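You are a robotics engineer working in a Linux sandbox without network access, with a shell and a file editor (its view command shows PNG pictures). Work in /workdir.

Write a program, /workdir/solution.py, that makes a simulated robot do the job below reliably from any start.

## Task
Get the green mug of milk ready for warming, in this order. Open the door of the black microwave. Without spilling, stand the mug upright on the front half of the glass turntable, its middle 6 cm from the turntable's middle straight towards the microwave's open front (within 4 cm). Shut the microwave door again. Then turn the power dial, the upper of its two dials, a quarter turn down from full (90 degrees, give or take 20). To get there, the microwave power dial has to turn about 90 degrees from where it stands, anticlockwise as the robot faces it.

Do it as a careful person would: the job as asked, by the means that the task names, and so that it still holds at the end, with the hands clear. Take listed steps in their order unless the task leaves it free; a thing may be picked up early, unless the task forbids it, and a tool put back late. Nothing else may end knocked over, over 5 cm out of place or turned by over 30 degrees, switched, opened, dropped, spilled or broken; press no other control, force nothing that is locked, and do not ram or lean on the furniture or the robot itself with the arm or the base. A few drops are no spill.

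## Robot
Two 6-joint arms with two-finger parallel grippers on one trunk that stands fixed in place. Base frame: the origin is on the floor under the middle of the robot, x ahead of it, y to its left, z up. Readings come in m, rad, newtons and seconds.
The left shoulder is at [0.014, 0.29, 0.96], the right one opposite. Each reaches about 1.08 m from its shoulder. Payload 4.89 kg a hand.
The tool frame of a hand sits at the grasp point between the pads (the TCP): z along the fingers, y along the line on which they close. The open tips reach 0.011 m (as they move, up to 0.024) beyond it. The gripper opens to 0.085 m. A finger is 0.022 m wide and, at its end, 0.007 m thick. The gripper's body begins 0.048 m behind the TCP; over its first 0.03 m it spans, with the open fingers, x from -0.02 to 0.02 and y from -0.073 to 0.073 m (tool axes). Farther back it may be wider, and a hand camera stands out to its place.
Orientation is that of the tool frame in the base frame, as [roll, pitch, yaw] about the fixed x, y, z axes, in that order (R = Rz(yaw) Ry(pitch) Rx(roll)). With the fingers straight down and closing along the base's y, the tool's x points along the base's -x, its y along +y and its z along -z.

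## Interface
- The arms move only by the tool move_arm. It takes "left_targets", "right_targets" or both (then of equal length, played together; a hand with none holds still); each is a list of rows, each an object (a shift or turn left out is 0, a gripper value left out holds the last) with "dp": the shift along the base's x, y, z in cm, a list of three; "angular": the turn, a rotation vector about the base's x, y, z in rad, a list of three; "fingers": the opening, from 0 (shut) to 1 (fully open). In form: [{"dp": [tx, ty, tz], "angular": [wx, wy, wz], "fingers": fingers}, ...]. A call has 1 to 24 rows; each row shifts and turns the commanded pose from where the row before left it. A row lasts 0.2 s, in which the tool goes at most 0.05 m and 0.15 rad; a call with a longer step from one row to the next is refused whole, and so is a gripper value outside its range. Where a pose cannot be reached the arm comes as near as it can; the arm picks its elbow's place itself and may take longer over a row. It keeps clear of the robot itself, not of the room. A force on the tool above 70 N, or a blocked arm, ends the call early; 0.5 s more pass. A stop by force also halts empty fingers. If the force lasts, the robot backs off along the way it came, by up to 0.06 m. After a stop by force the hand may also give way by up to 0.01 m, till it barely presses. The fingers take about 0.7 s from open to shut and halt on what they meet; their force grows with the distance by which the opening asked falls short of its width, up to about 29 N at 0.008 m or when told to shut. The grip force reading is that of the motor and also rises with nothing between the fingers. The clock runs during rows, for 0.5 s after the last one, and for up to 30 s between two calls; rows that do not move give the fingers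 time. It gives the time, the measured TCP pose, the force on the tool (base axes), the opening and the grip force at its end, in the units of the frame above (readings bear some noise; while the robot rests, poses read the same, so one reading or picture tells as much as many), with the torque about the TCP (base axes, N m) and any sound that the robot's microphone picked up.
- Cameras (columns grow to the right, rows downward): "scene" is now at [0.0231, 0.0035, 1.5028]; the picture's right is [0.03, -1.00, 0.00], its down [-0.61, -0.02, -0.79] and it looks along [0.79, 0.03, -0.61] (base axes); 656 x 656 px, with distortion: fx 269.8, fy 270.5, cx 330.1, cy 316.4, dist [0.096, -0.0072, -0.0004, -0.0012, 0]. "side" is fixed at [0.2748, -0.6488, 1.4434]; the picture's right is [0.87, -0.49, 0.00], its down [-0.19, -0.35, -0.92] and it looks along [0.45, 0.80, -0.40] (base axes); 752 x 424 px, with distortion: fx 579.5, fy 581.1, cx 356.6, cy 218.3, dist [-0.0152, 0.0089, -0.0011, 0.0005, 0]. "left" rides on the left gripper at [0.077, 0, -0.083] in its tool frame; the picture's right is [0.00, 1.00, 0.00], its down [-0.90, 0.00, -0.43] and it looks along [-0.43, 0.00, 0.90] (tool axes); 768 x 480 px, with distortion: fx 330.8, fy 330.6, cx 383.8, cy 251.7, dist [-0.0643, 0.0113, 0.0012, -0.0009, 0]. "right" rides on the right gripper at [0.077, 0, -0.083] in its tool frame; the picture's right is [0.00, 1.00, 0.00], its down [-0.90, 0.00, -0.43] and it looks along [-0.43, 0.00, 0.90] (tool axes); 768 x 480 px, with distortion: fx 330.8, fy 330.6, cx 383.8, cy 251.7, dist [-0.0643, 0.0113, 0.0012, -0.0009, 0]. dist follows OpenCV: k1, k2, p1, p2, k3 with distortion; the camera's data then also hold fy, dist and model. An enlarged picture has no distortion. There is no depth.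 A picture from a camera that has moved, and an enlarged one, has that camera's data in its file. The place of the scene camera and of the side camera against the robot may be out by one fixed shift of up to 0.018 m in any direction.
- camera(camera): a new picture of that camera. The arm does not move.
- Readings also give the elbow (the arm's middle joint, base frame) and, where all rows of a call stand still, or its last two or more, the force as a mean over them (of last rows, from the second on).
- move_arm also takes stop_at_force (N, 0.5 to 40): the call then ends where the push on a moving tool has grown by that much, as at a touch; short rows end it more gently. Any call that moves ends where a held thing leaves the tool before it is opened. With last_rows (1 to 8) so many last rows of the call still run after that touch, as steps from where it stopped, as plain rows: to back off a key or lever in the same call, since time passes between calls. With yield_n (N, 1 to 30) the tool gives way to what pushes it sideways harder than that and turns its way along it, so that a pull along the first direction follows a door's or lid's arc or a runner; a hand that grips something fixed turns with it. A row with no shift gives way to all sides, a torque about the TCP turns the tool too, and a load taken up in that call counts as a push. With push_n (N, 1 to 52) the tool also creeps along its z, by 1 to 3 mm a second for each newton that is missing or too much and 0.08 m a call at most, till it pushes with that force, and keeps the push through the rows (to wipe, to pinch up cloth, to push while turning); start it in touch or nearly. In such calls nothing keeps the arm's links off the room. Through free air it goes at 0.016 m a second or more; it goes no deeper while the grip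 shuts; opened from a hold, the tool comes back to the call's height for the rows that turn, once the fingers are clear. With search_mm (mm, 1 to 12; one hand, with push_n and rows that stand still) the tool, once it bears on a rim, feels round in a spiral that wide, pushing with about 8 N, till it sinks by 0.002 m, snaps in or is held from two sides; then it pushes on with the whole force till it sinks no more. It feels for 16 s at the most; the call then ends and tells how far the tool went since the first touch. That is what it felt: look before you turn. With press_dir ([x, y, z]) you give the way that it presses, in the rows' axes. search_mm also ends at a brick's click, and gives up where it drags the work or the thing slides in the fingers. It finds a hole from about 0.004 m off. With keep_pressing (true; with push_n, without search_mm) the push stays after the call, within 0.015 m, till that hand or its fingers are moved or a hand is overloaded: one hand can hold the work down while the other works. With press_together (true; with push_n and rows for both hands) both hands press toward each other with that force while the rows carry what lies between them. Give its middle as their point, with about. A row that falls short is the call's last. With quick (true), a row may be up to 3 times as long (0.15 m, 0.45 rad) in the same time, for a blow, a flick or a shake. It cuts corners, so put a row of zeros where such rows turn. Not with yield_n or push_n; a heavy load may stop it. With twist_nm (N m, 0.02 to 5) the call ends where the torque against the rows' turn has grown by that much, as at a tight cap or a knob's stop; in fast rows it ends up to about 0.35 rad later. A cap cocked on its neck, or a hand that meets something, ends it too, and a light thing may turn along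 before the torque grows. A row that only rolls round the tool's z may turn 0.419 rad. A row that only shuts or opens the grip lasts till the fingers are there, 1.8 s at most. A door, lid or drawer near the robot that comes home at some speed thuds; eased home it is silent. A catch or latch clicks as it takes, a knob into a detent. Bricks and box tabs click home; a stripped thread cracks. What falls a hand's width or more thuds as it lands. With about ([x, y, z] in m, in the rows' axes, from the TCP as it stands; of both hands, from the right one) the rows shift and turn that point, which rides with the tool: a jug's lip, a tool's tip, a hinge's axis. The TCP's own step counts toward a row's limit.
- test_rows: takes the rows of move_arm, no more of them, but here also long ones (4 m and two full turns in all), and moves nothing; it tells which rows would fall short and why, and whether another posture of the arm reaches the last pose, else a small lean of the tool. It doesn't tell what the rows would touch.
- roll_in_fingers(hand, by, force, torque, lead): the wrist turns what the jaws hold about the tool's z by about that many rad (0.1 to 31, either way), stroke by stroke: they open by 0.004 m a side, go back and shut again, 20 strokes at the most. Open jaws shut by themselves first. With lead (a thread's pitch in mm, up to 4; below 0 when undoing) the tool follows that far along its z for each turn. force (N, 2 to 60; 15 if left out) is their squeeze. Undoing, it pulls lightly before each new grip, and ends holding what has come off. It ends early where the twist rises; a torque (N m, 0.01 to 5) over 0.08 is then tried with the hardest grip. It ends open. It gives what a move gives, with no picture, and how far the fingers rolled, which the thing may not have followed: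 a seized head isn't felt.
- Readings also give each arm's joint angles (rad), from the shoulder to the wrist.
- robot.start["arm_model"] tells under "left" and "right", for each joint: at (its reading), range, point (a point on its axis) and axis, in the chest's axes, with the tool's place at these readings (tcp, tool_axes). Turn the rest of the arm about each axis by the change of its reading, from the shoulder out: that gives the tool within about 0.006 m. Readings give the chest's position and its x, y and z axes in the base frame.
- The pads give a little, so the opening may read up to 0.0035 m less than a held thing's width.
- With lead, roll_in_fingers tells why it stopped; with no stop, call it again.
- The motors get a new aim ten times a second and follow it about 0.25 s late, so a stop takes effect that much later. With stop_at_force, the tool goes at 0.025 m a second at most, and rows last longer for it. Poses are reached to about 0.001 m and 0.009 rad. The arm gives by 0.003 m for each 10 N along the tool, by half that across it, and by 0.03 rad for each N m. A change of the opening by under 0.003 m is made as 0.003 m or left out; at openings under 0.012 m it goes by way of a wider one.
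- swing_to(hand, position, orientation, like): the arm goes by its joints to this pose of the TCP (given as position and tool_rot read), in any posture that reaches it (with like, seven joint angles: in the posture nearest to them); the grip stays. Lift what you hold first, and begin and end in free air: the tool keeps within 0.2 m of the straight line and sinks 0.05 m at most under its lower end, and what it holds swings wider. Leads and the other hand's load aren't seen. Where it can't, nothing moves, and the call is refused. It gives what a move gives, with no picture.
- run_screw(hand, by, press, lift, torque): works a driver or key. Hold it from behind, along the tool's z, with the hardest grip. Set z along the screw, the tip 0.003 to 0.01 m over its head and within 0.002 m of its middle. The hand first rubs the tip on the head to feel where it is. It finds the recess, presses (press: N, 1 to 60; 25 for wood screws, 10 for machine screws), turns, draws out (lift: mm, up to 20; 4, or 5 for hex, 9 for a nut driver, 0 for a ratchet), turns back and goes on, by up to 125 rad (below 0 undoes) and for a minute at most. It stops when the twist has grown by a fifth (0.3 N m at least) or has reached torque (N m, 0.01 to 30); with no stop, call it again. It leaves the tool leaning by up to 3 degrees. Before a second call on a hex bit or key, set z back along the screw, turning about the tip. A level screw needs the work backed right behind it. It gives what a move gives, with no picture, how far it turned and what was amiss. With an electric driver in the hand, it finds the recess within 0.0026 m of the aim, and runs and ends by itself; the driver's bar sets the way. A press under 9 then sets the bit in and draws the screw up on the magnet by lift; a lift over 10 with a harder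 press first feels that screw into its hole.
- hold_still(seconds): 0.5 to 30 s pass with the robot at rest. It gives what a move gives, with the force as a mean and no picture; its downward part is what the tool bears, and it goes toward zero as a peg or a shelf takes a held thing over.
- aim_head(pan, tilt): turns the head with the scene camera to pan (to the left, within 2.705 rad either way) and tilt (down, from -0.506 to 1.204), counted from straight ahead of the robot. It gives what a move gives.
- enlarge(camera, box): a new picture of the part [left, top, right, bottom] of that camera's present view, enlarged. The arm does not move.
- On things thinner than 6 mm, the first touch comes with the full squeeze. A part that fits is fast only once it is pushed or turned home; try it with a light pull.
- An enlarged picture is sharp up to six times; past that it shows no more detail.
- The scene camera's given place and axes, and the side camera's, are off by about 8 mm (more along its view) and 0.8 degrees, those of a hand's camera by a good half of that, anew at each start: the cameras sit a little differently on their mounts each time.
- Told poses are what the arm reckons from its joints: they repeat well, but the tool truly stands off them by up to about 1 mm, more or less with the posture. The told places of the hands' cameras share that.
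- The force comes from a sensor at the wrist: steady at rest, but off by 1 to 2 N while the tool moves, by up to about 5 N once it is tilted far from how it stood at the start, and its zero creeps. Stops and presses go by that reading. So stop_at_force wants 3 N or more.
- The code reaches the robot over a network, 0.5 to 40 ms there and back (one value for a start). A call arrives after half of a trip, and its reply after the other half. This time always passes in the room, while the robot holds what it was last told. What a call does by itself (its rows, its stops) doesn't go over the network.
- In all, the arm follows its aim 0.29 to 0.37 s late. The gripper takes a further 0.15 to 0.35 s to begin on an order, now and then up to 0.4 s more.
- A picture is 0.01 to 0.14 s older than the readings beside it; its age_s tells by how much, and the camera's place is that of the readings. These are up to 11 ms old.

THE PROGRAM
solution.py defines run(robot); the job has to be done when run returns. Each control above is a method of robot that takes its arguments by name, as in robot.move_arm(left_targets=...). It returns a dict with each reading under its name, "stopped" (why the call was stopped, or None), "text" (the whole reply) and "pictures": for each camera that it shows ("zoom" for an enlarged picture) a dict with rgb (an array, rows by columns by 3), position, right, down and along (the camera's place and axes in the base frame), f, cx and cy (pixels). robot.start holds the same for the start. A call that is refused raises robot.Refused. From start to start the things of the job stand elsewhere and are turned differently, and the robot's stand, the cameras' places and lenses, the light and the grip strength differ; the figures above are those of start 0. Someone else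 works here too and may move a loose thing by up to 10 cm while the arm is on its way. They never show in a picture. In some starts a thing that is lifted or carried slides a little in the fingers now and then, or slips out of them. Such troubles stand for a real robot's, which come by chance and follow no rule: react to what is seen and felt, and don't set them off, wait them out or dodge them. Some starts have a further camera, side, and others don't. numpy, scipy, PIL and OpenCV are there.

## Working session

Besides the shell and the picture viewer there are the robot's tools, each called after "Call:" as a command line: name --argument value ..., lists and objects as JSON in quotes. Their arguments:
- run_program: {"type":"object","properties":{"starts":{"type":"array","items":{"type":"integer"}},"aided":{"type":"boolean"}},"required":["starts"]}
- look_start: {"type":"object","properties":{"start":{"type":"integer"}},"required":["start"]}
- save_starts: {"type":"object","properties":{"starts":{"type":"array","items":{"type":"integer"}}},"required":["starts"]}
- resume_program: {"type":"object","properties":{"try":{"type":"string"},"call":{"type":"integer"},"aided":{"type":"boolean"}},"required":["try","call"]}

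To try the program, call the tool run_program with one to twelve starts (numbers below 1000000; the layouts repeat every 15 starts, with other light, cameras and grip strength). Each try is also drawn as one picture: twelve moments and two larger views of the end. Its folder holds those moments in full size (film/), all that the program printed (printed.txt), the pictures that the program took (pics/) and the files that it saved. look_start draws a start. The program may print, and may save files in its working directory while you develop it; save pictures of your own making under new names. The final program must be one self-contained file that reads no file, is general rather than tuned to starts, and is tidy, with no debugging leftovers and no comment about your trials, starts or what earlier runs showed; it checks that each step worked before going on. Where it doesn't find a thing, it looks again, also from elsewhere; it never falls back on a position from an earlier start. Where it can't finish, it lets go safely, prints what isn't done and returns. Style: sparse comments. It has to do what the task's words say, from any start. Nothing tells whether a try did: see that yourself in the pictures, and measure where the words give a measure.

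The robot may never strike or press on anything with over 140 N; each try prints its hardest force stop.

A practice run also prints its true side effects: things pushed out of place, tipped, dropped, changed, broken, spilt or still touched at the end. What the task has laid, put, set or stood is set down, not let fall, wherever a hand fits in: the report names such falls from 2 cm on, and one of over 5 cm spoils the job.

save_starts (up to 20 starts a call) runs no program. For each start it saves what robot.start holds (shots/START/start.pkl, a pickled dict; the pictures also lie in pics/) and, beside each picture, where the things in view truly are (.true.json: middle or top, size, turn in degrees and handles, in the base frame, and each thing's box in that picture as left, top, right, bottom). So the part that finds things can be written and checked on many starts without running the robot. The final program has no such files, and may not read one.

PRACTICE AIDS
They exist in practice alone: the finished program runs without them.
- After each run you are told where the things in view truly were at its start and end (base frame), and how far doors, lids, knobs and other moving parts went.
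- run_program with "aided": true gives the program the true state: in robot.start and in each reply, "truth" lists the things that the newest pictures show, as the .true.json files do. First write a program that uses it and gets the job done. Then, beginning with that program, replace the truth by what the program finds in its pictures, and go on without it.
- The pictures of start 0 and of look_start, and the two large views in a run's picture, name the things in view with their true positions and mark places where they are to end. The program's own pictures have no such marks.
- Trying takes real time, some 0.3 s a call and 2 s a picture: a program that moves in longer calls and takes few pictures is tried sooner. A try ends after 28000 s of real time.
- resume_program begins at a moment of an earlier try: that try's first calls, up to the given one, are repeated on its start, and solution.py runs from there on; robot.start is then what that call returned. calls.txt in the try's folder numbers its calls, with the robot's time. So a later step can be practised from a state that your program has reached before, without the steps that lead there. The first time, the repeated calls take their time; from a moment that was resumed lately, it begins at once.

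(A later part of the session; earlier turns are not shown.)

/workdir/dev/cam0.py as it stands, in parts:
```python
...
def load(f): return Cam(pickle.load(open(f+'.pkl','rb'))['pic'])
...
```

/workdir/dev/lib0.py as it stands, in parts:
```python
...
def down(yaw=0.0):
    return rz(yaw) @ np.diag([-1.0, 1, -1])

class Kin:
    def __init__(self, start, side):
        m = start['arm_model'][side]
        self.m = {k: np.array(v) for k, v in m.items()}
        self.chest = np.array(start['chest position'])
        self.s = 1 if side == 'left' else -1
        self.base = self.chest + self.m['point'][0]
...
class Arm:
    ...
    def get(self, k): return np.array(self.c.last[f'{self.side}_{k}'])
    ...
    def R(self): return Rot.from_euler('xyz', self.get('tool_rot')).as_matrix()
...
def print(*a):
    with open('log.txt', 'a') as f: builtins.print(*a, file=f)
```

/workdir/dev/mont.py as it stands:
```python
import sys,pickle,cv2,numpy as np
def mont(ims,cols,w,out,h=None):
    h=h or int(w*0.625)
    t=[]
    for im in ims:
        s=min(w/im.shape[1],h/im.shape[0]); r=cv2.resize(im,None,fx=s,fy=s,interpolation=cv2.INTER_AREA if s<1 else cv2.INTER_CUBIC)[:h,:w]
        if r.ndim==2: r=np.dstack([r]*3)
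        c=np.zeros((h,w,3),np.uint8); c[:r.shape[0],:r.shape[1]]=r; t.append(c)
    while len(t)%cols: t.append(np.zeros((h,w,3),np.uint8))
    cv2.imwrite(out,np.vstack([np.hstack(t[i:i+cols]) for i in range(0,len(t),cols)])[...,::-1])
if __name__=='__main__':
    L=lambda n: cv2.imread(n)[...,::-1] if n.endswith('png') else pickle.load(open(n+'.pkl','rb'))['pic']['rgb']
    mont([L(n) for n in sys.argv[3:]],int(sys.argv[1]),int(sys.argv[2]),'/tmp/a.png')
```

View /tmp/a.png

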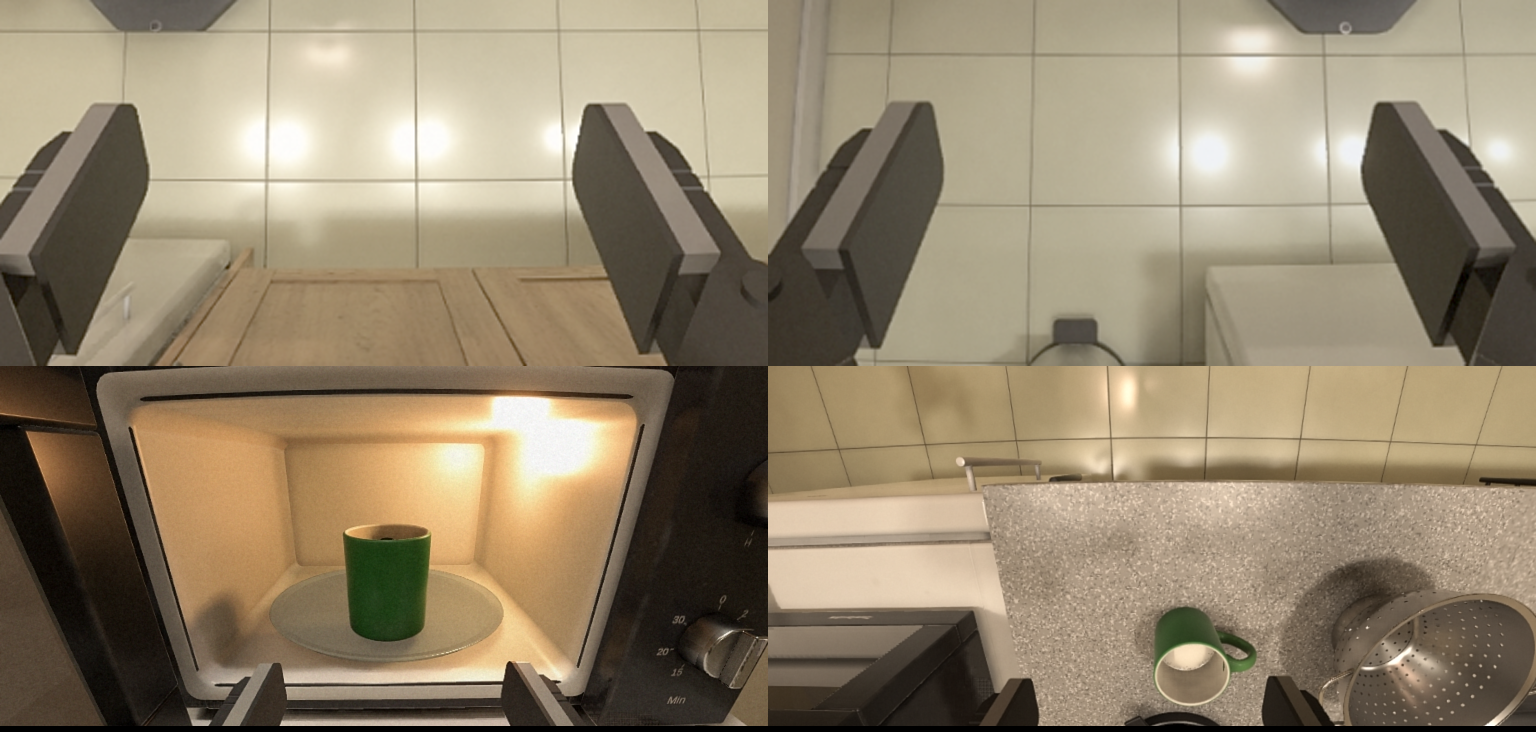

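```bash
cd /workdir/dev; cat > p0_head.py <<'E'
"""Stand the mug of milk in the microwave, shut the door and turn the power dial down.

The left hand brings the mug to the counter's corner with its handle turned away, and the right
hand takes it there from the side. The left hand works the door; the right one sets the mug on
the turntable and then turns the dial. Things are found by fitting their outlines to the pictures.
"""
import itertools

import cv2
import numpy as np
from scipy import ndimage
from scipy.optimize import least_squares
from scipy.spatial.transform import Rotation

rad = np.radians
X, Y, Z = np.eye(3)

MUG_RADIUS, MUG_HEIGHT, MUG_LIP = 0.039, 0.095, 0.037

# The microwave's own frame: origin at the foot of the door's hinge, x inward, y to the left.
OVEN_SIZE = np.array([0.36, -0.452, 0.246])
BAR, BAR_RADIUS, BAR_LENGTH = np.array([-0.038, -0.317, 0.123]), 0.006, 0.16
POWER_DIAL, TIMER_DIAL = np.array([-0.021, -0.401, 0.176]), np.array([-0.021, -0.401, 0.079])
DIAL_RADIUS, RIB_HEIGHT, RIB_WIDTH = 0.018, 0.009, 0.007
PLATE, PLATE_RADIUS = np.array([0.18, -0.18, 0.034]), 0.1225

PAD_TIP, PAD_HALF, PAD_THICKNESS, OPENING = 0.011, 0.011, 0.007, 0.085


class Trouble(Exception):
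    """A step did not work."""


def unit(v):
    return v / np.maximum(np.linalg.norm(v, axis=-1, keepdims=True), 1e-12)


def wrap(angle):
    return (angle + np.pi) % (2 * np.pi) - np.pi


def turn(axis, angle):
    return Rotation.from_rotvec(axis * angle).as_matrix()


def heading(angle):
    return np.stack([np.cos(angle), np.sin(angle), np.zeros_like(angle)], axis=-1)


def bearing(v):
    return np.arctan2(v[1], v[0])


def grid(*axes):
    return np.stack(np.meshgrid(*axes, indexing="ij"), axis=-1)


def placed(pose, points):
    """Points of a thing that stands at pose (x, y, z, yaw), in the base frame."""
    return pose[:3] + np.asarray(points) @ turn(Z, pose[3]).T

E
cat > p1_vision.py <<'E'

class View:
    """A picture with its camera. Hidden are the convex bodies, given by their corners."""

    def __init__(self, picture, shift=0.0, hidden=()):
        self.origin = np.array(picture["position"]) + shift
        self.axes = np.array([picture["right"], picture["down"], picture["along"]])
        self.focal = np.array([picture["f"], picture.get("fy", picture["f"])])
        self.centre = np.array([picture["cx"], picture["cy"]])
        self.dist = np.array(picture.get("dist", np.zeros(5)), float)
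        rgb = np.asarray(picture["rgb"], np.float32)
        red, green, blue = cv2.GaussianBlur(rgb, (0, 0), 0.9).transpose(2, 0, 1)
        grey = (red + green + blue) / 3
        self.light = np.sqrt(grey / np.percentile(grey, 80))
        self.green = np.clip((green - np.maximum(red, blue)) / (0.35 * green + 4), -0.1, 1)
        self.warm = 2 * (red - blue) / (red + 20)
        self.clear = np.ones(grey.shape, np.float32)
        for corners in hidden:
            outline = cv2.convexHull(self.project(corners).astype(np.int32))
            cv2.fillConvexPoly(self.clear, outline, 0.0)

    def project(self, points):
        local = (points - self.origin) @ self.axes.T
        depth = np.maximum(local[..., 2], 1e-3)
        x, y = np.clip(local[..., 0] / depth, -9, 9), np.clip(local[..., 1] / depth, -9, 9)
        k1, k2, p1, p2, k3 = self.dist
        r2 = np.minimum(x * x + y * y, 3.5)
        gain = 1 + r2 * (k1 + r2 * (k2 + r2 * k3))
        u = x * gain + 2 * p1 * x * y + p2 * (r2 + 2 * x * x)
        v = y * gain + 2 * p2 * x * y + p1 * (r2 + 2 * y * y)
        return np.stack([u, v], axis=-1) * self.focal + self.centre

    def ray(self, pixel):
        point = ((np.array(pixel, float) - self.centre) / self.focal).reshape(1, 1, 2)
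        return unit(np.append(cv2.undistortPoints(point, np.eye(3), self.dist), 1) @ self.axes)

    def read(self, channel, pixels):
        return ndimage.map_coordinates(getattr(self, channel), [pixels[..., 1], pixels[..., 0]], order=1)

    def box(self, point, radius):
        middle = self.project(point)
        half = np.abs(self.project(point + radius * self.axes[:2]) - middle).max()
        size = np.array(self.clear.shape[::-1])
        half = min(half, size.min() / 2 - 1)
        middle = np.clip(middle, half, size - half - 1)
        return [int(v) for v in (*(middle - half), *(middle + half))]


# An outline is an array of samples: a point, its tangent, and the side where the channel is higher.
def line(start, end, side, count):
    points = np.linspace(start, end, 2 * count + 1)[1::2]
    return np.stack(np.broadcast_arrays(points, unit(np.subtract(end, start)), side), axis=1)


def arc(centre, radius, angles, outward=1, first=X, second=Y):
    cos, sin = np.cos(angles)[:, None], np.sin(angles)[:, None]
    radial = cos * first + sin * second
    return np.stack([centre + radius * radial, cos * second - sin * first, outward * radial], axis=1)


def moved(parts, position, rotation):
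    outline = np.concatenate(parts) @ rotation.T
    outline[:, 0] += position
    return outline


def normals(view, outline):
    pixels = view.project(outline[:, 0])
    along, side = (view.project(outline[:, 0] + 1e-4 * outline[:, k]) - pixels for k in (1, 2))
    across = unit(along[:, ::-1] * [1, -1])
    return pixels, across * np.sign(np.sum(across * side, axis=1, keepdims=True))


def best_shift(view, channel, outline, shifts, margin):
    """The shift of the outline that gives the best contrast across it."""
    _, across = normals(view, outline)
    points = outline[:, 0] + shifts.reshape(-1, 1, 3)
    pixels = view.project(points)
    step = across * margin * view.focal[0] / np.linalg.norm(points - view.origin, axis=-1, keepdims=True)
    contrast = view.read(channel, pixels + step) - view.read(channel, pixels - step)
    contrast *= view.read("clear", pixels + step) * view.read("clear", pixels - step)
    return shifts.reshape(-1, 3)[np.clip(contrast, -0.4, 0.4).mean(axis=1).argmax()]


def find_edges(view, channel, outline, span):
    """For each sample: its normal, the edge found along it, whether there is one, and if it shows."""
    pixels, across = normals(view, outline)
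    steps = np.arange(-span - 1.5, span + 1.6, 0.5)
    probes = pixels[:, None] + steps[:, None] * across[:, None]
    values = view.read(channel, probes)
    clear = view.read("clear", probes) > 0.99
    slope = (values[:, 4:] - values[:, :-4]) * clear[:, 4:] * clear[:, :-4] / 2
    steps = steps[2:-2]
    rows = np.arange(len(pixels))
    peak = (slope * np.exp(-0.5 * (steps / span) ** 2))[:, 1:-1].argmax(axis=1) + 1
    before, top, after = (slope[rows, peak + k] for k in (-1, 0, 1))
    offset = steps[peak] + np.clip(0.25 * (after - before) / np.maximum(2 * top - before - after, 1e-6), -1, 1)
    shown = view.read("clear", pixels) > 0.99
    return across, pixels + offset[:, None] * across, shown & (top > 0.022), shown


def fit(views, channel, model, guess, spread, spans):
    """Fit model(state, eye, settled) to the views. Gives the state and the share of it that matches."""
    guess = state = np.array(guess, float)
    for span in spans:
        settled = state
        found = [find_edges(view, channel, model(state, view.origin, settled), span) for view in views]

        def misses(trial):
            return np.concatenate([
                np.sum((view.project(model(trial, view.origin, settled)[:, 0]) - edge) * across, axis=1)[good]
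                for view, (across, edge, good, _) in zip(views, found)])

        state = least_squares(lambda trial: np.append(misses(trial), (trial - guess) / spread), state,
                              loss="cauchy", f_scale=max(0.7, span / 4), x_scale=spread, max_nfev=12).x
    shown = sum(entry[3].sum() for entry in found)
    return state, np.sum(np.abs(misses(state)) < 2) / max(shown, 25)


def finger_bodies(gap, position, rotation):
    """Corners of boxes round the fingers, their links and the palm."""
    half = gap / 2
    tip = PAD_TIP + 0.002 + 0.013 * np.sqrt(max(0.0, 1 - (gap / OPENING) ** 2))
    boxes = [((-0.02, 0.02), (-0.07, 0.07), (-0.06, -0.04))]
    for sign in (-1, 1):
        boxes.append(((-0.013, 0.013), (sign * (half - 0.001), sign * (half + 0.018)), (-0.04, tip)))
        boxes.append(((-0.02, 0.02), (sign * (half - 0.008), sign * 0.08), (-0.06, tip - 0.036)))
    return [position + np.array(list(itertools.product(*box))) @ rotation.T for box in boxes]


def camera_error(picture, position, rotation):
    """How far a hand's camera sits from its told place, in tool axes, judged by the open fingers."""
    parts = []
    for sign in (-1, 1):
        y = sign * OPENING / 2
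        parts += [line([PAD_HALF, y + sign * 0.001, PAD_TIP], [PAD_HALF, y + sign * 0.006, PAD_TIP], Z, 8),
                  line([0.008, y, PAD_TIP], [-0.008, y, PAD_TIP], Z, 12),
                  line([-PAD_HALF, y, 0.007], [-PAD_HALF, y, -0.02], -X, 12)]
    view = View(picture)

    def model(error, *_):
        return moved(parts, position - rotation @ error, rotation)

    steps = np.arange(-0.015, 0.0151, 0.0015)
    shift = best_shift(view, "light", model(np.zeros(3)), grid(steps, steps, steps), 0.0012)
    return fit([view], "light", model, -shift @ rotation, np.full(3, 0.01), (6, 3))


def oven_outline(pose, eye, settled):
    eye = (eye - settled[:3]) @ turn(Z, settled[3])
    middle, half = OVEN_SIZE / 2, np.abs(OVEN_SIZE) / 2
    parts = []
    for one, other in itertools.combinations([X, Y, Z, -X, -Y, -Z], 2):
        facing = [(eye - middle - half * face) @ face > 0 for face in (one, other)]
        if one @ other == 0 and facing[0] != facing[1]:
            centre, reach = middle + half * (one + other), half * np.cross(one, other)
            parts.append(line(centre - reach, centre + reach, one + other, int(np.linalg.norm(reach) / 0.007)))
    across = unit(np.cross(Z, eye - BAR))
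    for sign in (-1, 1):
        edge = BAR + sign * BAR_RADIUS * across
        parts.append(line(edge - BAR_LENGTH / 2 * Z, edge + BAR_LENGTH / 2 * Z, -sign * across, 10))
    for dial in (POWER_DIAL, TIMER_DIAL):
        parts.append(arc(dial, DIAL_RADIUS, rad(np.arange(15, 360, 30)), -1, Y, Z))
    return moved(parts, pose[:3], turn(Z, pose[3]))


def fit_oven(views, guess, spans):
    return fit(views, "light", oven_outline, guess, np.array([0.05, 0.05, 0.05, 0.1]), spans)


def spot_oven(view):
    """Search the room ahead of the robot for the microwave."""
    centre = np.array([0.8, 0.15, 0.85, 0.0])
    shifts = grid(np.arange(-0.3, 0.31, 0.03), np.arange(-0.45, 0.46, 0.02), np.arange(-0.14, 0.15, 0.02))
    shift = best_shift(view, "light", oven_outline(centre, view.origin, centre)[:-44:2], shifts, 0.018)
    return fit_oven([view], centre + np.append(shift, 0), (10, 6, 3))


def mug_outline(state, eye, settled, lean_axis=Y):
    """The borders of the mug's green glaze. State: the middle of its rim and, if given, its lean."""
    towards = eye - settled[:3]
    facing, distance = bearing(towards), np.hypot(*towards[:2])
    wide = np.arccos(min(1.0, MUG_RADIUS / max(distance, 1e-6)))
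    from_above = towards[2] > 0.9 * distance
    lip = np.pi if from_above else wide + 0.2
    parts = [arc(0 * Z, MUG_LIP, facing + np.linspace(-lip, lip, 40, endpoint=False))]
    if from_above:
        parts.append(arc(-0.002 * Z, MUG_RADIUS, facing + np.linspace(wide, 2 * np.pi - wide, 24), -1))
    if wide > 0.5:
        for radial in heading(facing + np.array([-wide, wide])):
            parts.append(line(MUG_RADIUS * radial, MUG_RADIUS * radial - 0.85 * MUG_HEIGHT * Z, -radial, 14))
        foot = facing + 0.8 * np.linspace(-wide, wide, 10)
        parts.append(arc((0.006 - MUG_HEIGHT) * Z, MUG_RADIUS - 0.001, foot, -1))
    return moved(parts, state[:3], turn(lean_axis, state[3] if len(state) > 3 else 0.0))


def fit_mug(view, rim, radius=0.0, spread=(0.03, 0.03, 0.03)):
    """The middle of the mug's rim, sought within the radius round a guess."""
    if radius:
        steps = np.arange(-radius, radius, 0.004)
        rim = rim + best_shift(view, "green", mug_outline(rim, view.origin, rim), grid(steps, steps, [0.0]), 0.003)
    return fit([view], "green", mug_outline, rim, np.array(spread), (14, 8, 4, 3))


def green_spots(view):
    """Where the rim would be for each green patch that is seen from the side, largest first."""
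    labels, count = ndimage.label(ndimage.binary_fill_holes(view.green * view.clear > 0.45))
    depth = ndimage.distance_transform_edt(labels)
    spots = []
    for label in range(1, count + 1):
        patch = depth * (labels == label)
        if patch.max() >= 3.5:
            pixel = np.array(ndimage.center_of_mass(patch > 0.8 * patch.max())[::-1])
            ray = view.ray(pixel)
            distance = 0.93 * MUG_RADIUS / np.linalg.norm(view.ray(pixel + [patch.max(), 0]) - ray)
            wall = view.origin + (distance - MUG_RADIUS) * ray
            spots.append((patch.max(), wall + MUG_RADIUS * unit(ray * [1, 1, 0]) + MUG_HEIGHT / 2 * Z))
    return [rim for _, rim in sorted(spots, key=lambda spot: -spot[0])]


def handle_bearing(view, rim):
    """The way that the mug's handle points: that whose drawing covers the green beside the body."""
    ring = (MUG_RADIUS + 0.003) * heading(rad(np.arange(0, 360, 10)))
    body = view.project(rim + np.concatenate([ring, ring - MUG_HEIGHT * Z]))
    gain = np.where(view.green > 0.3, 1, -0.7).astype(np.float32) * view.clear
    cv2.fillConvexPoly(gain, cv2.convexHull(body.astype(np.int32)), 0.0)
    bow = rad(np.linspace(-90, 90, 13))[:, None]
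    width = max(1, round(0.01 * view.focal[0] / np.linalg.norm(rim - view.origin)))
    angles, scores = rad(np.arange(0, 360, 4)), []
    for angle in angles:
        curve = rim + (MUG_RADIUS + 0.033 * np.cos(bow)) * heading(angle) + (0.03 * np.sin(bow) - 0.043) * Z
        drawing = cv2.polylines(np.zeros(gain.shape, np.uint8), [view.project(curve).astype(np.int32)], False, 1, width)
        scores.append(gain[drawing > 0].sum())
    return wrap(angles[ndimage.gaussian_filter1d(np.array(scores), 2, mode="wrap").argmax()])

E
cat > tv.py <<'E'
import pickle,glob,time,sys
sys.path.insert(0,'/workdir/dev')
exec(open('/workdir/dev/p0_head.py').read()+open('/workdir/dev/p1_vision.py').read())
from mont import mont
np.set_printoptions(precision=1,suppress=True,linewidth=200)
def ld(d,n): return pickle.load(open(f'{d}/{n}.pkl','rb'))
def pose(x,side): return np.array(x['read'][side+'_position']),Rotation.from_euler('xyz',x['read'][side+'_tool_rot']).as_matrix()
def tr(x,n): return next((t for t in x['truth'] if t['name']==n),None)
_c={}
def cal(d,side):
    if (d,side) not in _c:
        x=ld(d,'c'+side[0]); _c[d,side]=camera_error(x['pic'],*pose(x,side))
    return _c[d,side]
def hv(d,n):
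    side='left' if n[0]=='l' else 'right'; x=ld(d,n); p,R=pose(x,side)
    v=View(x['pic'],R@cal(d,side)[0],finger_bodies(x['read'][side+'_finger_gap'],p,R)); v.x=x; v.rgb=x['pic']['rgb']; v.p,v.R=p,R; return v
def sv(d,n,shift=0.0):
    x=ld(d,n); v=View(x['pic'],shift); v.x=x; v.rgb=x['pic']['rgb']; return v
def true_rim(x):
    m=tr(x,'mug'); p=np.array(m['centre'])-0.019*heading(rad(m['yaw'])); p[2]=m['foot_top_z'][1]; return p,m['yaw']
def true_oven(d):
    p=tr(ld(d,'scene'),'microwave door')['pivot']; return np.array([p[0],p[1],0.868,0])
def draw(v,o,g=0.7):
    im=np.ascontiguousarray((255*(v.rgb/255.)**g).astype(np.uint8)); im[v.clear<.5]//=2
    for u in v.project(o[:,0]): cv2.circle(im,(int(round(u[0]*8)),int(round(u[1]*8))),10,(255,0,255),-1,cv2.LINE_AA,3)
    return im
DS=[f'/workdir/runs/004_start{s}' for s in (1,2,3,5,6,9,11,12,13,14)]
OK=[d for d in DS if not d.endswith(('t3','t11'))]
E
cat > /tmp/t.py <<'E'
exec(open('/workdir/dev/tv.py').read())
E=[]
for d in DS:
    t=time.time(); a,b=cal(d,'left'),cal(d,'right'); E+=[a[0],b[0]]
    T=true_oven(d); K=np.array([1e3,1e3,1e3,57.3])
    o,s=spot_oven(sv(d,'scene')); o2,s2=fit_oven([sv(d,'scenez')],o,(16,8,4,3))
    print(d[-7:],a[0]*1e3,'%.2f'%a[1],b[0]*1e3,'%.2f'%b[1],'| scene',(o-T)*K,'%.2f'%s,(o2-T)*K,'%.2f'%s2,end=' ')
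    if d in OK:
        o3,s3=fit_oven([hv(d,'ra'),hv(d,'rb')],o2,(40,20,10,5,3)); print('| hand',(o3-T)*K,'%.2f'%s3,end=' ')
    print('%.1fs'%(time.time()-t))
print(np.mean(E,0)*1e3,np.std(E,0)*1e3)
for d in DS:
    print(d[-7:],end=' ')
    v=sv(d,'scene'); T,y=true_rim(v.x); g=green_spots(v); g=min(g,key=lambda r:np.linalg.norm(r-T)); print((g-T)*1e3,end=' ')
    v=sv(d,'mugz'); r,s=fit_mug(v,green_spots(v)[0]); print((r-T)*1e3,'%.2f'%s,end=' | ')
    for n in ['lh','l0']+(['r0'] if d in OK else []):
        v=hv(d,n); T,y=true_rim(v.x); r,s=fit_mug(v,T+[0.01,-0.01,0.004],0.1 if n=='lh' else 0.03); print(n,(r-T)*1e3,'%.2f'%s,'%.0f'%np.degrees(wrap(handle_bearing(v,r)-rad(y))),end=' ')
    print()
E
python3 /tmp/t.py
```

```text
_start1 [ 0.9  1.9 -0.1] 0.62 [ 2.5 -0.9 -0.5] 0.70 | scene [-0.1  3.4 16.6 -0.1] 0.87 [-1.   2.7 17.3 -0.2] 0.75 | hand [ 1.7 -0.5  2.9 -0.7] 0.77 1.4s
_start2 [-1.9  1.   6.2] 0.62 [0.5 2.3 2.4] 0.67 | scene [ 3.9 15.3  6.9  0.1] 0.88 [ 4.2 14.4  6.6 -0. ] 0.83 | hand [-1.8  0.4  2.6  0.2] 0.69 1.2s
_start3 [  3.2  -0.9 -11.7] 0.64 [ 6.5 -5.8 -2.7] 0.64 | scene [ 2.1  0.4 19.2 -0.9] 0.83 [-1.8  0.2 19.  -0.5] 0.67 1.0s
_start5 [-1.6  0.6  3.2] 0.69 [-1.2  3.9  2.7] 0.62 | scene [ 2.2  4.1 -1.5 -0.3] 0.86 [ 2.2  3.3 -1.4 -0.3] 0.79 | hand [-0.1  0.1  4.2 -0. ] 0.65 1.3s
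_start6 [-5.9  0.7 -5. ] 0.62 [ 2.1 -1.7 -1.7] 0.62 | scene [-7.9 12.2 18.7 -0.2] 0.87 [-9.  11.5 19.1 -0.3] 0.92 | hand [-1.3 -1.1  4.1 -0. ] 0.65 1.3s
_start9 [ 3.2  1.1 -3.1] 0.69 [ 1.2 -2.6  4.6] 0.69 | scene [-10.2  -3.7  21.7  -0.9] 0.86 [-10.1  -4.4  22.   -1. ] 0.83 | hand [ 1.6 -0.1  1.2 -0.9] 0.69 1.3s
start11 [ 0.4 -1.7 -2.3] 0.62 [ 2.6 -6.4 -7.4] 0.69 | scene [23.4  2.2 15.4 -1. ] 0.89 [22.5  1.4 16.  -1. ] 0.79 1.0s
start12 [-2.3  1.3 -2.8] 0.62 [ 3.3 -3.7 -3.7] 0.69 | scene [-23.7  -8.9  11.7  -0.7] 0.87 [-24.3  -9.7  11.8  -0.7] 0.83 | hand [ 2.6 -1.6  2.8 -1. ] 0.78 1.2s
start13 [-0.4 -5.3 -1.1] 0.70 [ 4.5 -0.2  0.1] 0.62 | scene [-10.7  -2.1  23.2  -0.3] 0.88 [-10.1  -2.9  24.   -0.6] 0.79 | hand [ 0.8 -0.3  4.6 -0.4] 0.67 1.3s
start14 [-2.6  0.8 10.2] 0.69 [ 4.8 -0.3 -7.9] 0.66 | scene [-1.9  6.   6.6  1.3] 0.90 [-2.9  5.1  7.1  1.3] 0.77 | hand [ 3.6 -2.3  3.  -1. ] 0.72 1.2s
[ 1.  -0.8 -1. ] [2.9 2.7 5. ]
_start1 [ 50.8  26.8 -24.3] [-9.  -2.6 11.6] 0.82 | lh [-10.3  -1.6   5.4] 0.61 -0 l0 [-5.4  0.1  3.3] 0.69 -0 r0 [1.5 0.3 1.9] 0.74 -10 
_start2 [29.3 24.8 -9.9] [1.8 9.5 3.5] 0.81 | lh [-4.2 -2.   2.9] 0.71 3 l0 [-1.5 -1.1  3.2] 0.67 3 r0 [0.3 1.2 1.4] 0.82 -7 
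_start3 [ 8.   5.9 11. ] [-8.1 -3.4 18.9] 0.87 | lh [-6.1 -1.2  2.5] 0.75 2 l0 [-4.9 -1.6  4.2] 0.73 -2 
_start5 [-9.9 -2.2 17.6] [-6.6 -3.5  8.7] 0.85 | lh [-4.9 -3.9  6.3] 0.48 4 l0 [-2.2  0.1  2.9] 0.39 8 r0 [ 1.  -1.2  3.3] 0.77 -6 
_start6 [11.7 18.7  9.4] [-1.3 10.9 12.5] 0.88 | lh [-2.3 -3.5  4. ] 0.64 -2 l0 [-1.7 -0.9  3.1] 0.63 -2 r0 [-0.5 -2.2  2.8] 0.81 -10 
_start9 [14.6  6.4  4.3] [-16.7 -10.3  18.6] 0.79 | lh [ 10.1   3.6 -23.5] 0.45 -5 l0 [-2.4  2.5  3.4] 0.38 -1 r0 [-1.3 -0.8  0.9] 0.76 -10 
start11 [138.4  65.9 -79.6] [36.2  6.5 -5. ] 0.79 | lh [-8.1 -0.4  3.5] 0.48 179 l0 [-5.  -2.2  3.3] 0.38 -1 
start12 [ 37.2  24.2 -32.1] [-23.  -14.    8.4] 0.82 | lh [-6.4 -2.3  9.1] 0.63 3 l0 [-1.3  1.4  3.5] 0.53 7 r0 [ 0.6 -0.7  2.5] 0.76 -10 
start13 [31.   9.5 -7.5] [-12.6  -6.9  16. ] 0.74 | lh [-8.1 -2.9  7.6] 0.53 3 l0 [-2.2 -0.8  2.9] 0.49 3 r0 [-0.9  0.2  3.3] 0.76 -10 
start14 [ 35.9  29.8 -26.8] [-16.2  -0.4   6.4] 0.83 | lh [-5.4 -0.2  5.1] 0.46 -6 l0 [-1.6 -0.9  2.2] 0.37 -6 r0 [ 1.1 -0.5  2.1] 0.76 -10 
```

```bash
cd /workdir/dev; cat > /tmp/t.py <<'E'
exec(open('/workdir/dev/tv.py').read())
ims=[]
for s,n in ((9,'l0'),(11,'lh'),(1,'l0')):
    v=hv(f'/workdir/runs/004_start{s}',n); T,y=true_rim(v.x)
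    b=v.box(T-0.02*Z,0.065); c=lambda a:a[b[1]:b[3],b[0]:b[2]]
    ims+=[c(draw(v,mug_outline(T,v.origin,T),1)),c((np.clip(v.green,0,1)*255).astype(np.uint8))]
mont(ims,6,330,'/tmp/a.png',330)
# finger residuals
for d in DS[:4]:
    x=ld(d,'cl');p,R=pose(x,'left');e=cal(d,'left')[0];v=View(x['pic'],R@e)
    out=[]
    for sign in(-1,1):
        y=sign*OPENING/2
        for l in [line([PAD_HALF, y + sign * 0.001, PAD_TIP], [PAD_HALF, y + sign * 0.006, PAD_TIP], Z, 2),line([0.008, y, PAD_TIP], [-0.008, y, PAD_TIP], Z, 3),line([-PAD_HALF, y, 0.007], [-PAD_HALF, y, -0.02], -X, 3)]:
            o=moved([l],p,R);a,ed,g,_=find_edges(v,'light',o,6);out.append(np.sum((ed-v.project(o[:,0]))*a,1))
    print(*out)
E
python3 /tmp/t.py
```

```text
[-0.3 -0.1] [ 0.2  0.4 -0. ] [-2.9 -2.9 -2.6] [-0.2  0. ] [0.2 0.2 0. ] [-2.9 -3.1 -3.5]
[-0.2  0.1] [ 0.3  0.2 -0.1] [-3.6 -3.9 -4.3] [-0.3 -0.1] [ 0.2  0.3 -0. ] [-3.  -3.6 -3.6]
[-0.3  0.3] [ 0.1  0.1 -0. ] [-2.2 -3.  -3. ] [-0.7 -0.4] [ 0.4  0.4 -0.3] [-2.3 -2.5 -2.6]
[-2.7 -2.5] [0.3 0.4 0.4] [-1.7 -1.7 -1.7] [-0.7 -0.2] [ 0.5  0.1 -0.3] [-3.4 -3.6 -4.4]
```

View /tmp/a.png

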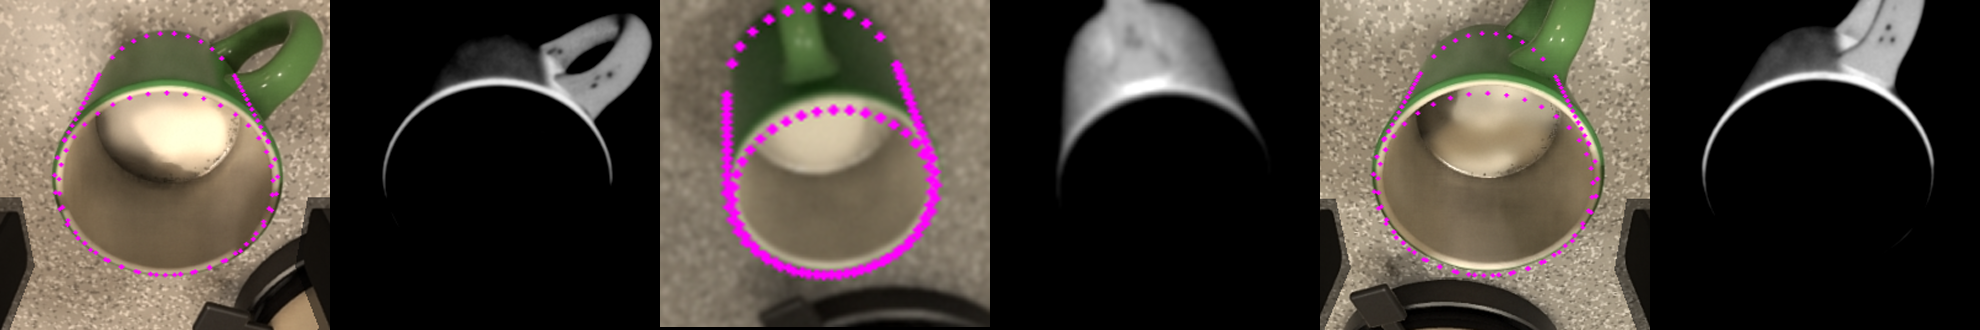

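```bash
cd /workdir/dev; python3 - <<'E'
s=open('p1_vision.py').read()
old=s[s.index('        rgb = np.asarray(picture'):s.index('        self.clear = np.ones')]
new='''        rgb = cv2.GaussianBlur(np.asarray(picture["rgb"], np.float32), (0, 0), 0.9)
        grey = rgb.mean(axis=2)
        self.light = np.sqrt(grey / np.percentile(grey, 80))
        lit = rgb[grey >= np.median(grey)]
        cast = np.median(lit / lit.mean(axis=1, keepdims=True), axis=0)
        red, green, blue = (rgb / cast).transpose(2, 0, 1)
        excess = green - np.maximum(red, 0.8 * blue)
        self.green = np.clip(excess / (0.25 * cv2.blur(grey, (25, 25)) + 6), -0.1, 1.5)
        self.warm = 2 * (red - blue) / (red + 20)
'''
s=s.replace(old,new)
open('p1_vision.py','w').write(s)
E
cat > /tmp/t.py <<'E'
exec(open('/workdir/dev/tv.py').read())
for PAD_HALF in (0.0105,0.010,0.0095):
    _c.clear()
    r=[cal(d,s) for d in DS for s in('left','right')]
    d=DS[1];x=ld(d,'cl');p,R=pose(x,'left');e=cal(d,'left')[0];v=View(x['pic'],R@e);out=[]
    for sign in(-1,1):
        y=sign*OPENING/2
        for l in [line([PAD_HALF, y + sign * 0.001, PAD_TIP], [PAD_HALF, y + sign * 0.006, PAD_TIP], Z, 2),line([0.008, y, PAD_TIP], [-0.008, y, PAD_TIP], Z, 3),line([-PAD_HALF, y, 0.007], [-PAD_HALF, y, -0.02], -X, 3)]:
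            o=moved([l],p,R);a,ed,g,_=find_edges(v,'light',o,6);out.append(np.sum((ed-v.project(o[:,0]))*a,1))
    print(PAD_HALF,np.mean([a[0] for a in r],0)*1e3,np.mean([a[1] for a in r]),*out)
PAD_HALF=0.0098;_c.clear()
V={n:[hv(d,n) for d in (OK if n[0]=='r' else DS) if not (n in('r5','r6') and d.endswith('t1'))] for n in('lh','l0','l1','r0','r1','r5','r6')}
for MUG_LIP,MUG_RADIUS in((0.037,0.039),(0.038,0.0395),(0.0385,0.040),(0.039,0.0405)):
    print(MUG_LIP,MUG_RADIUS)
    for n,vs in V.items():
        o=[]
        for v in vs:
            T,y=true_rim(v.x); r,s=fit_mug(v,T+[0.002,-0.002,0.002]); f=unit(v.axes[2]*[1,1,0]); e=(r-T)*1e3; o.append([e@f,e@np.cross(Z,f),e[2],s*100])
        print('  ',n,np.mean(o,0),np.std(o,0))
E
python3 /tmp/t.py
```

```text
0.0105 [ 0.3 -0.8 -0.8] 0.85234375 [-0.2  0. ] [0.2 0.2 0.3] [-2.1 -2.1 -2.4] [-0.5 -0.2] [0.5 0.1 0.4] [-1.5 -1.6 -1.8]
0.01 [ 0.  -0.8 -1. ] 0.96875 [-0.3 -0. ] [0.5 0.5 0.3] [-0.6 -0.3 -0.4] [-0.5 -0.3] [0.3 0.2 0.4] [-0.3 -0.1 -0.4]
0.0095 [ 0.2 -0.8 -1.3] 0.96875 [0.3 0.5] [-0.1 -0.  -0.3] [0.1 0.2 0.5] [0.1 0.3] [-0.3 -0.3 -0.1] [0.2 0.6 0.2]
0.037 0.039
   lh [ 0.  -0.6 -2.5 73.8] [2.  1.6 1.2 2.5]
   l0 [-2.2 -0.   3.1 66.3] [1.2 0.9 0.6 6.6]
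   l1 [ 0.3 -0.1 -0.3 76.5] [ 2.3  1.6  2.9 24.6]
   r0 [ 1.  -0.4  1.3 84.1] [0.9 0.8 0.7 4.6]
   r1 [-1.6  0.   2.9 83.5] [ 0.6  0.7  0.4 12.2]
   r5 [ 1.5 -0.6  1.1 81.9] [1.1 0.6 0.8 6.1]
   r6 [ 7.7 -1.   0.3 86.6] [0.7 1.1 1.3 1.7]
0.038 0.0395
   lh [ 4.1  0.2 -8.5 72.4] [1.8 1.6 1.3 2.5]
   l0 [-0.4  0.   0.1 69.6] [1.2 0.9 0.6 4.8]
   l1 [ 0.4  0.4 -1.  88.3] [1.6 0.8 1.2 7.8]
   r0 [ 4.1 -0.4  0.7 83.7] [1.1 0.8 0.7 4.9]
   r1 [ 0.6  0.   1.8 83.5] [ 0.6  0.7  0.4 12.2]
   r5 [ 4.3 -0.5  0.6 76.4] [1.5 0.6 0.9 5.1]
   r6 [12.4 -1.  -0.3 88.5] [1.  1.1 1.2 3.4]
0.0385 0.04
   lh [  6.4   0.6 -12.   72.5] [1.6 1.7 1.4 2.5]
   l0 [ 0.5  0.  -1.5 69.4] [1.2 0.9 0.5 5.1]
   l1 [ 1.3  0.4 -1.6 85.8] [1.5 0.8 1.2 8.9]
   r0 [ 6.7 -0.4  0.1 85.7] [1.  0.8 0.7 3.2]
   r1 [ 1.6  0.   1.3 83.5] [ 0.6  0.7  0.4 12.2]
   r5 [ 6.6 -0.5 -0.1 78.2] [1.7 0.7 0.9 4.7]
   r6 [15.7 -1.  -0.8 89.2] [0.8 1.1 1.2 3.4]
0.039 0.0405
   lh [  8.9   1.1 -15.5  71.8] [1.6 1.7 1.5 2.7]
   l0 [ 1.5  0.  -3.  70.3] [1.2 0.9 0.5 4.7]
   l1 [ 2.2  0.4 -2.2 81.8] [1.5 0.7 1.2 7.4]
   r0 [ 9.  -0.4 -0.5 85.6] [0.9 0.8 0.7 1.9]
   r1 [ 2.7  0.   0.8 83.5] [ 0.7  0.7  0.4 12.2]
   r5 [ 9.2 -0.5 -0.8 79.5] [2.2 0.6 1.1 5.9]
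   r6 [19.9 -1.  -1.4 87.7] [0.7 1.1 1.2 2.6]
```

```bash
cd /workdir/dev; sed -i 's/^PAD_TIP, PAD_HALF, PAD_THICKNESS, OPENING = .*/PAD_TIP, PAD_HALF, OPENING = 0.0115, 0.0097, 0.085/; s/^MUG_RADIUS, MUG_HEIGHT, MUG_LIP = .*/MUG_RADIUS, MUG_HEIGHT, MUG_LIP = 0.039, 0.095, 0.038/' p0_head.py
sed -i 's|self.green = np.clip(excess / (0.25 \* cv2.blur(grey, (25, 25)) + 6), -0.1, 1.5)|self.green = np.maximum(excess / (0.3 * cv2.blur(grey, (41, 41)) + 6), -0.1)|' p1_vision.py
cat > /tmp/t.py <<'E'
exec(open('/workdir/dev/tv.py').read())
V={n:[hv(d,n) for d in (OK if n[0]=='r' else DS) if not (n in('r5','r6') and d.endswith('t1'))] for n in('lh','l0','l1','r0','r1','r2','r3','r4','r5','r6')}
for n,vs in V.items():
    o=[]
    for v in vs:
        T,y=true_rim(v.x); r,s=fit_mug(v,T+[0.002,-0.002,0.002]); f=unit(v.axes[2]*[1,1,0]); e=(r-T)*1e3; o.append([e@f,e@np.cross(Z,f),e[2],s*100,np.degrees(wrap(handle_bearing(v,r)-rad(y)))])
    print('  ',n,np.mean(o,0),np.std(o,0),np.min(o,0)[3].round())
ims=[]
for d in (DS[4],DS[1]):
    T=true_oven(d)
    for n in('ra','rb'):
        v=hv(d,n); ims.append(draw(v,oven_outline(T,v.origin,T)))
mont(ims,2,768,'/tmp/a.png')
v=hv(DS[4],'r6')
def hit(v,px,ax,val):
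    r=v.ray(px);return v.origin+r*(val-v.origin[ax])/r[ax]
zs=np.arange(1.06,1.11,0.002); print([(round(z,3),round(float(v.read('light',v.project(np.array([[0.902,0.03,z]])))[0]),2)) for z in zs.tolist()])
E
python3 /tmp/t.py
```

```text
   lh [ 2.6 -0.1 -6.6 70.9  0.1] [3.2 1.7 3.5 1.6 3. ] 69.0
   l0 [-0.6 -0.  -0.4 68.3  0.9] [1.2 0.9 0.9 3.2 4.1] 62.0
   l1 [-0.6  0.4 -0.1 89.   8.9] [ 1.5  0.8  1.3  8.3 45.4] 74.0
   r0 [ 4.1 -0.4  0.9 86.1 -8.1] [1.6 0.8 0.7 2.4 3.3] 81.0
   r1 [  1.1   0.    1.9  84.  -25.4] [ 0.6  0.7  0.4 11.4  2.3] 64.0
   r2 [  1.   -0.1   1.   75.  -18.4] [ 0.6  0.5  1.3 13.1  2.6] 52.0
   r3 [ 0.7  0.   0.7 63.1 -3. ] [ 0.7  0.7  1.1 14.7  8.3] 40.0
   r4 [ 7.6 -0.7 -7.2 64.8 -9.4] [ 8.9  0.9 13.7 15.4 55.7] 36.0
   r5 [   3.2   -0.3    1.2   75.3 -161.3] [1.1 0.6 0.7 2.7 6.4] 71.0
   r6 [ 8.9 -0.9  0.6 85.9  0.4] [1.1 1.  1.2 4.2 1. ] 79.0
[(1.06, 0.8), (1.062, 0.78), (1.064, 0.81), (1.066, 0.85), (1.068, 0.86), (1.07, 0.85), (1.072, 0.85), (1.074, 0.85), (1.076, 0.85), (1.078, 0.85), (1.08, 0.85), (1.082, 0.85), (1.084, 0.83), (1.086, 0.84), (1.088, 0.83), (1.09, 0.83), (1.092, 0.0), (1.094, 0.0), (1.096, 0.0), (1.098, 0.0), (1.1, 0.0), (1.102, 0.0), (1.104, 0.0), (1.106, 0.0), (1.108, 0.0), (1.11, 0.0)]
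```

View /tmp/a.png

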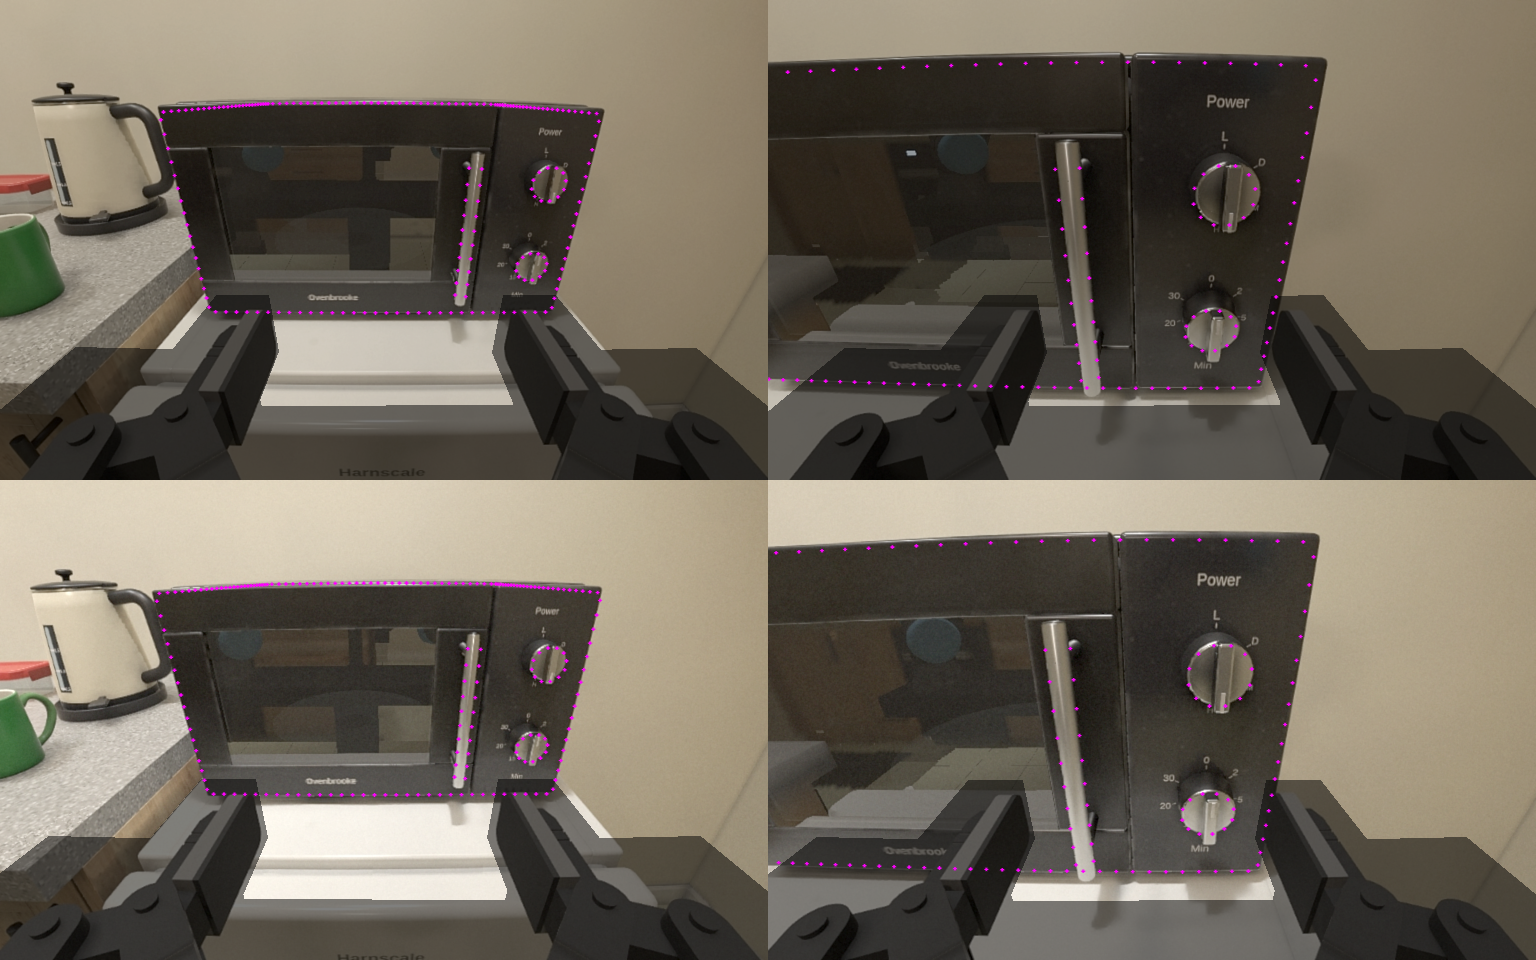

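```bash
cd /workdir/dev; sed -i 's/^MUG_RADIUS, MUG_HEIGHT, MUG_LIP = .*/MUG_RADIUS, MUG_HEIGHT, MUG_LIP = 0.039, 0.095, 0.0374/' p0_head.py
cat > /tmp/t.py <<'E'
exec(open('/workdir/dev/tv.py').read())
def off(v,o,ch='light',span=14):
    a,ed,g,_=find_edges(v,ch,o,span); px=np.sum((ed-v.project(o[:,0]))*a,1)
    k=np.sum((v.project(o[:,0]+0.001*o[:,2])-v.project(o[:,0]))*a,1)
    return np.median((px/k)[g]) if g.any() else np.nan
W,Hh=-0.452,0.246
for n in('ra','rb'):
    o=[]
    for d in OK:
        T=true_oven(d);v=hv(d,n);m=lambda l:moved([l],T[:3],np.eye(3))
        r=[off(v,m(line([0,0,0.1],[0,0,Hh],Y,20))),off(v,m(line([0,W,0.05],[0,W,Hh],-Y,20))),off(v,m(line([0,-0.3,Hh],[0,W,Hh],Z,20))),off(v,m(line([0,0,0],[0,W,0],-Z,20)))]
        for D in(POWER_DIAL,TIMER_DIAL):
            s,q=fit([v],'light',lambda s,*_:arc(T[:3]+D+[0,s[0],s[1]],s[2],rad(np.arange(0,360,8)),-1,Y,Z),[0,0,0.018],np.full(3,0.01),(8,4,3)); r+=list(s*1e3)
        o.append(r)
    print(n,'L R top bot | power y z r | timer',np.nanmean(o,0),np.nanstd(o,0))
o=[]
for d in OK:
    T=true_oven(d);vs=[hv(d,n) for n in('rb','r7','r8')]
    s,q=fit(vs,'light',lambda s,*_:arc(T[:3]+POWER_DIAL+s[:3],s[3],rad(np.arange(0,360,8)),-1,Y,Z),[0,0,0,0.018],np.full(4,0.01),(8,4,3)); o.append(s*1e3)
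print('dial',np.mean(o,0),np.std(o,0))
def rect(v,P): 
    u=v.project(P).astype(np.float32); return cv2.remap(v.rgb,u[...,0],u[...,1],cv2.INTER_LINEAR)
ims=[]
d=DS[4];T=true_oven(d)
v=hv(d,'r3'); im=rect(v,grid([T[0]+0.028],T[1]-np.arange(0,0.36,0.001),np.arange(1.2,0.84,-0.001))[0].transpose(1,0,2)).copy()
for z in(1.12,1.10,1.08,0.90,0.88): cv2.line(im,(150,int((1.2-z)*1e3)),(200,int((1.2-z)*1e3)),(255,0,255))
ims.append(im)
oz,_=fit_oven([sv(d,'scenez')],T,(30,16,8,4)); sh=T[:3]-oz[:3]+[0,0,0.002]
for v in(sv(d,'s1z',sh),hv(d,'r6')):
    im=rect(v,grid(T[0]+0.36-np.arange(0,0.36,0.001),T[1]-np.arange(0,0.36,0.001),[0.902])[:,:,0]).copy(); cv2.circle(im,(180,180),122,(255,0,255)); ims.append(im)
v=hv(d,'ra'); im=rect(v,grid(T[0]+0.2-np.arange(0,0.72,0.002),T[1]+0.15-np.arange(0,0.72,0.002),[0.858])[:,:,0]).copy(); cv2.rectangle(im,(75,0),(301,100),(255,0,255)); ims.append(im)
for d in (DS[4],DS[1]):
  T=true_oven(d)
  for n in('r7','r9'):
    a=np.linspace(0.03,-0.03,360); ims.append(rect(hv(d,n),(T[:3]+POWER_DIAL+grid([-0.009],a,a))[0].transpose(1,0,2)))
mont(ims,4,360,'/tmp/a.png',360)
E
python3 /tmp/t.py
```

```text
ra L R top bot | power y z r | timer [-1.1  2.6  5.9 14.  -0.5  1.2 19.  -0.5  1.5 19.2] [2.1 2.  1.9 2.1 1.6 2.1 0.2 1.6 2.5 0.2]
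rb L R top bot | power y z r | timer [ nan  3.4  3.6  8.  -0.9  1.2 18.7 -0.7  1.6 18.8] [nan 0.8 1.1 2.5 0.7 0.9 0.1 0.6 1.3 0.1]/tmp/t.py:15: RuntimeWarning: Mean of empty slice
  print(n,'L R top bot | power y z r | timer',np.nanmean(o,0),np.nanstd(o,0))
numpy/lib/_nanfunctions_impl.py:2015: RuntimeWarning: Degrees of freedom <= 0 for slice.
  var = nanvar(a, axis=axis, dtype=dtype, out=out, ddof=ddof,
Traceback (most recent call last):
  File "/tmp/t.py", line 18, in <module>
    T=true_oven(d);vs=[hv(d,n) for n in('rb','r7','r8')]
                       ~~^^^^^
  File "<string>", line 15, in hv
  File "<string>", line 6, in ld
FileNotFoundError: [Errno 2] No such file or directory: '/workdir/runs/004_start1/r7.pkl'
```

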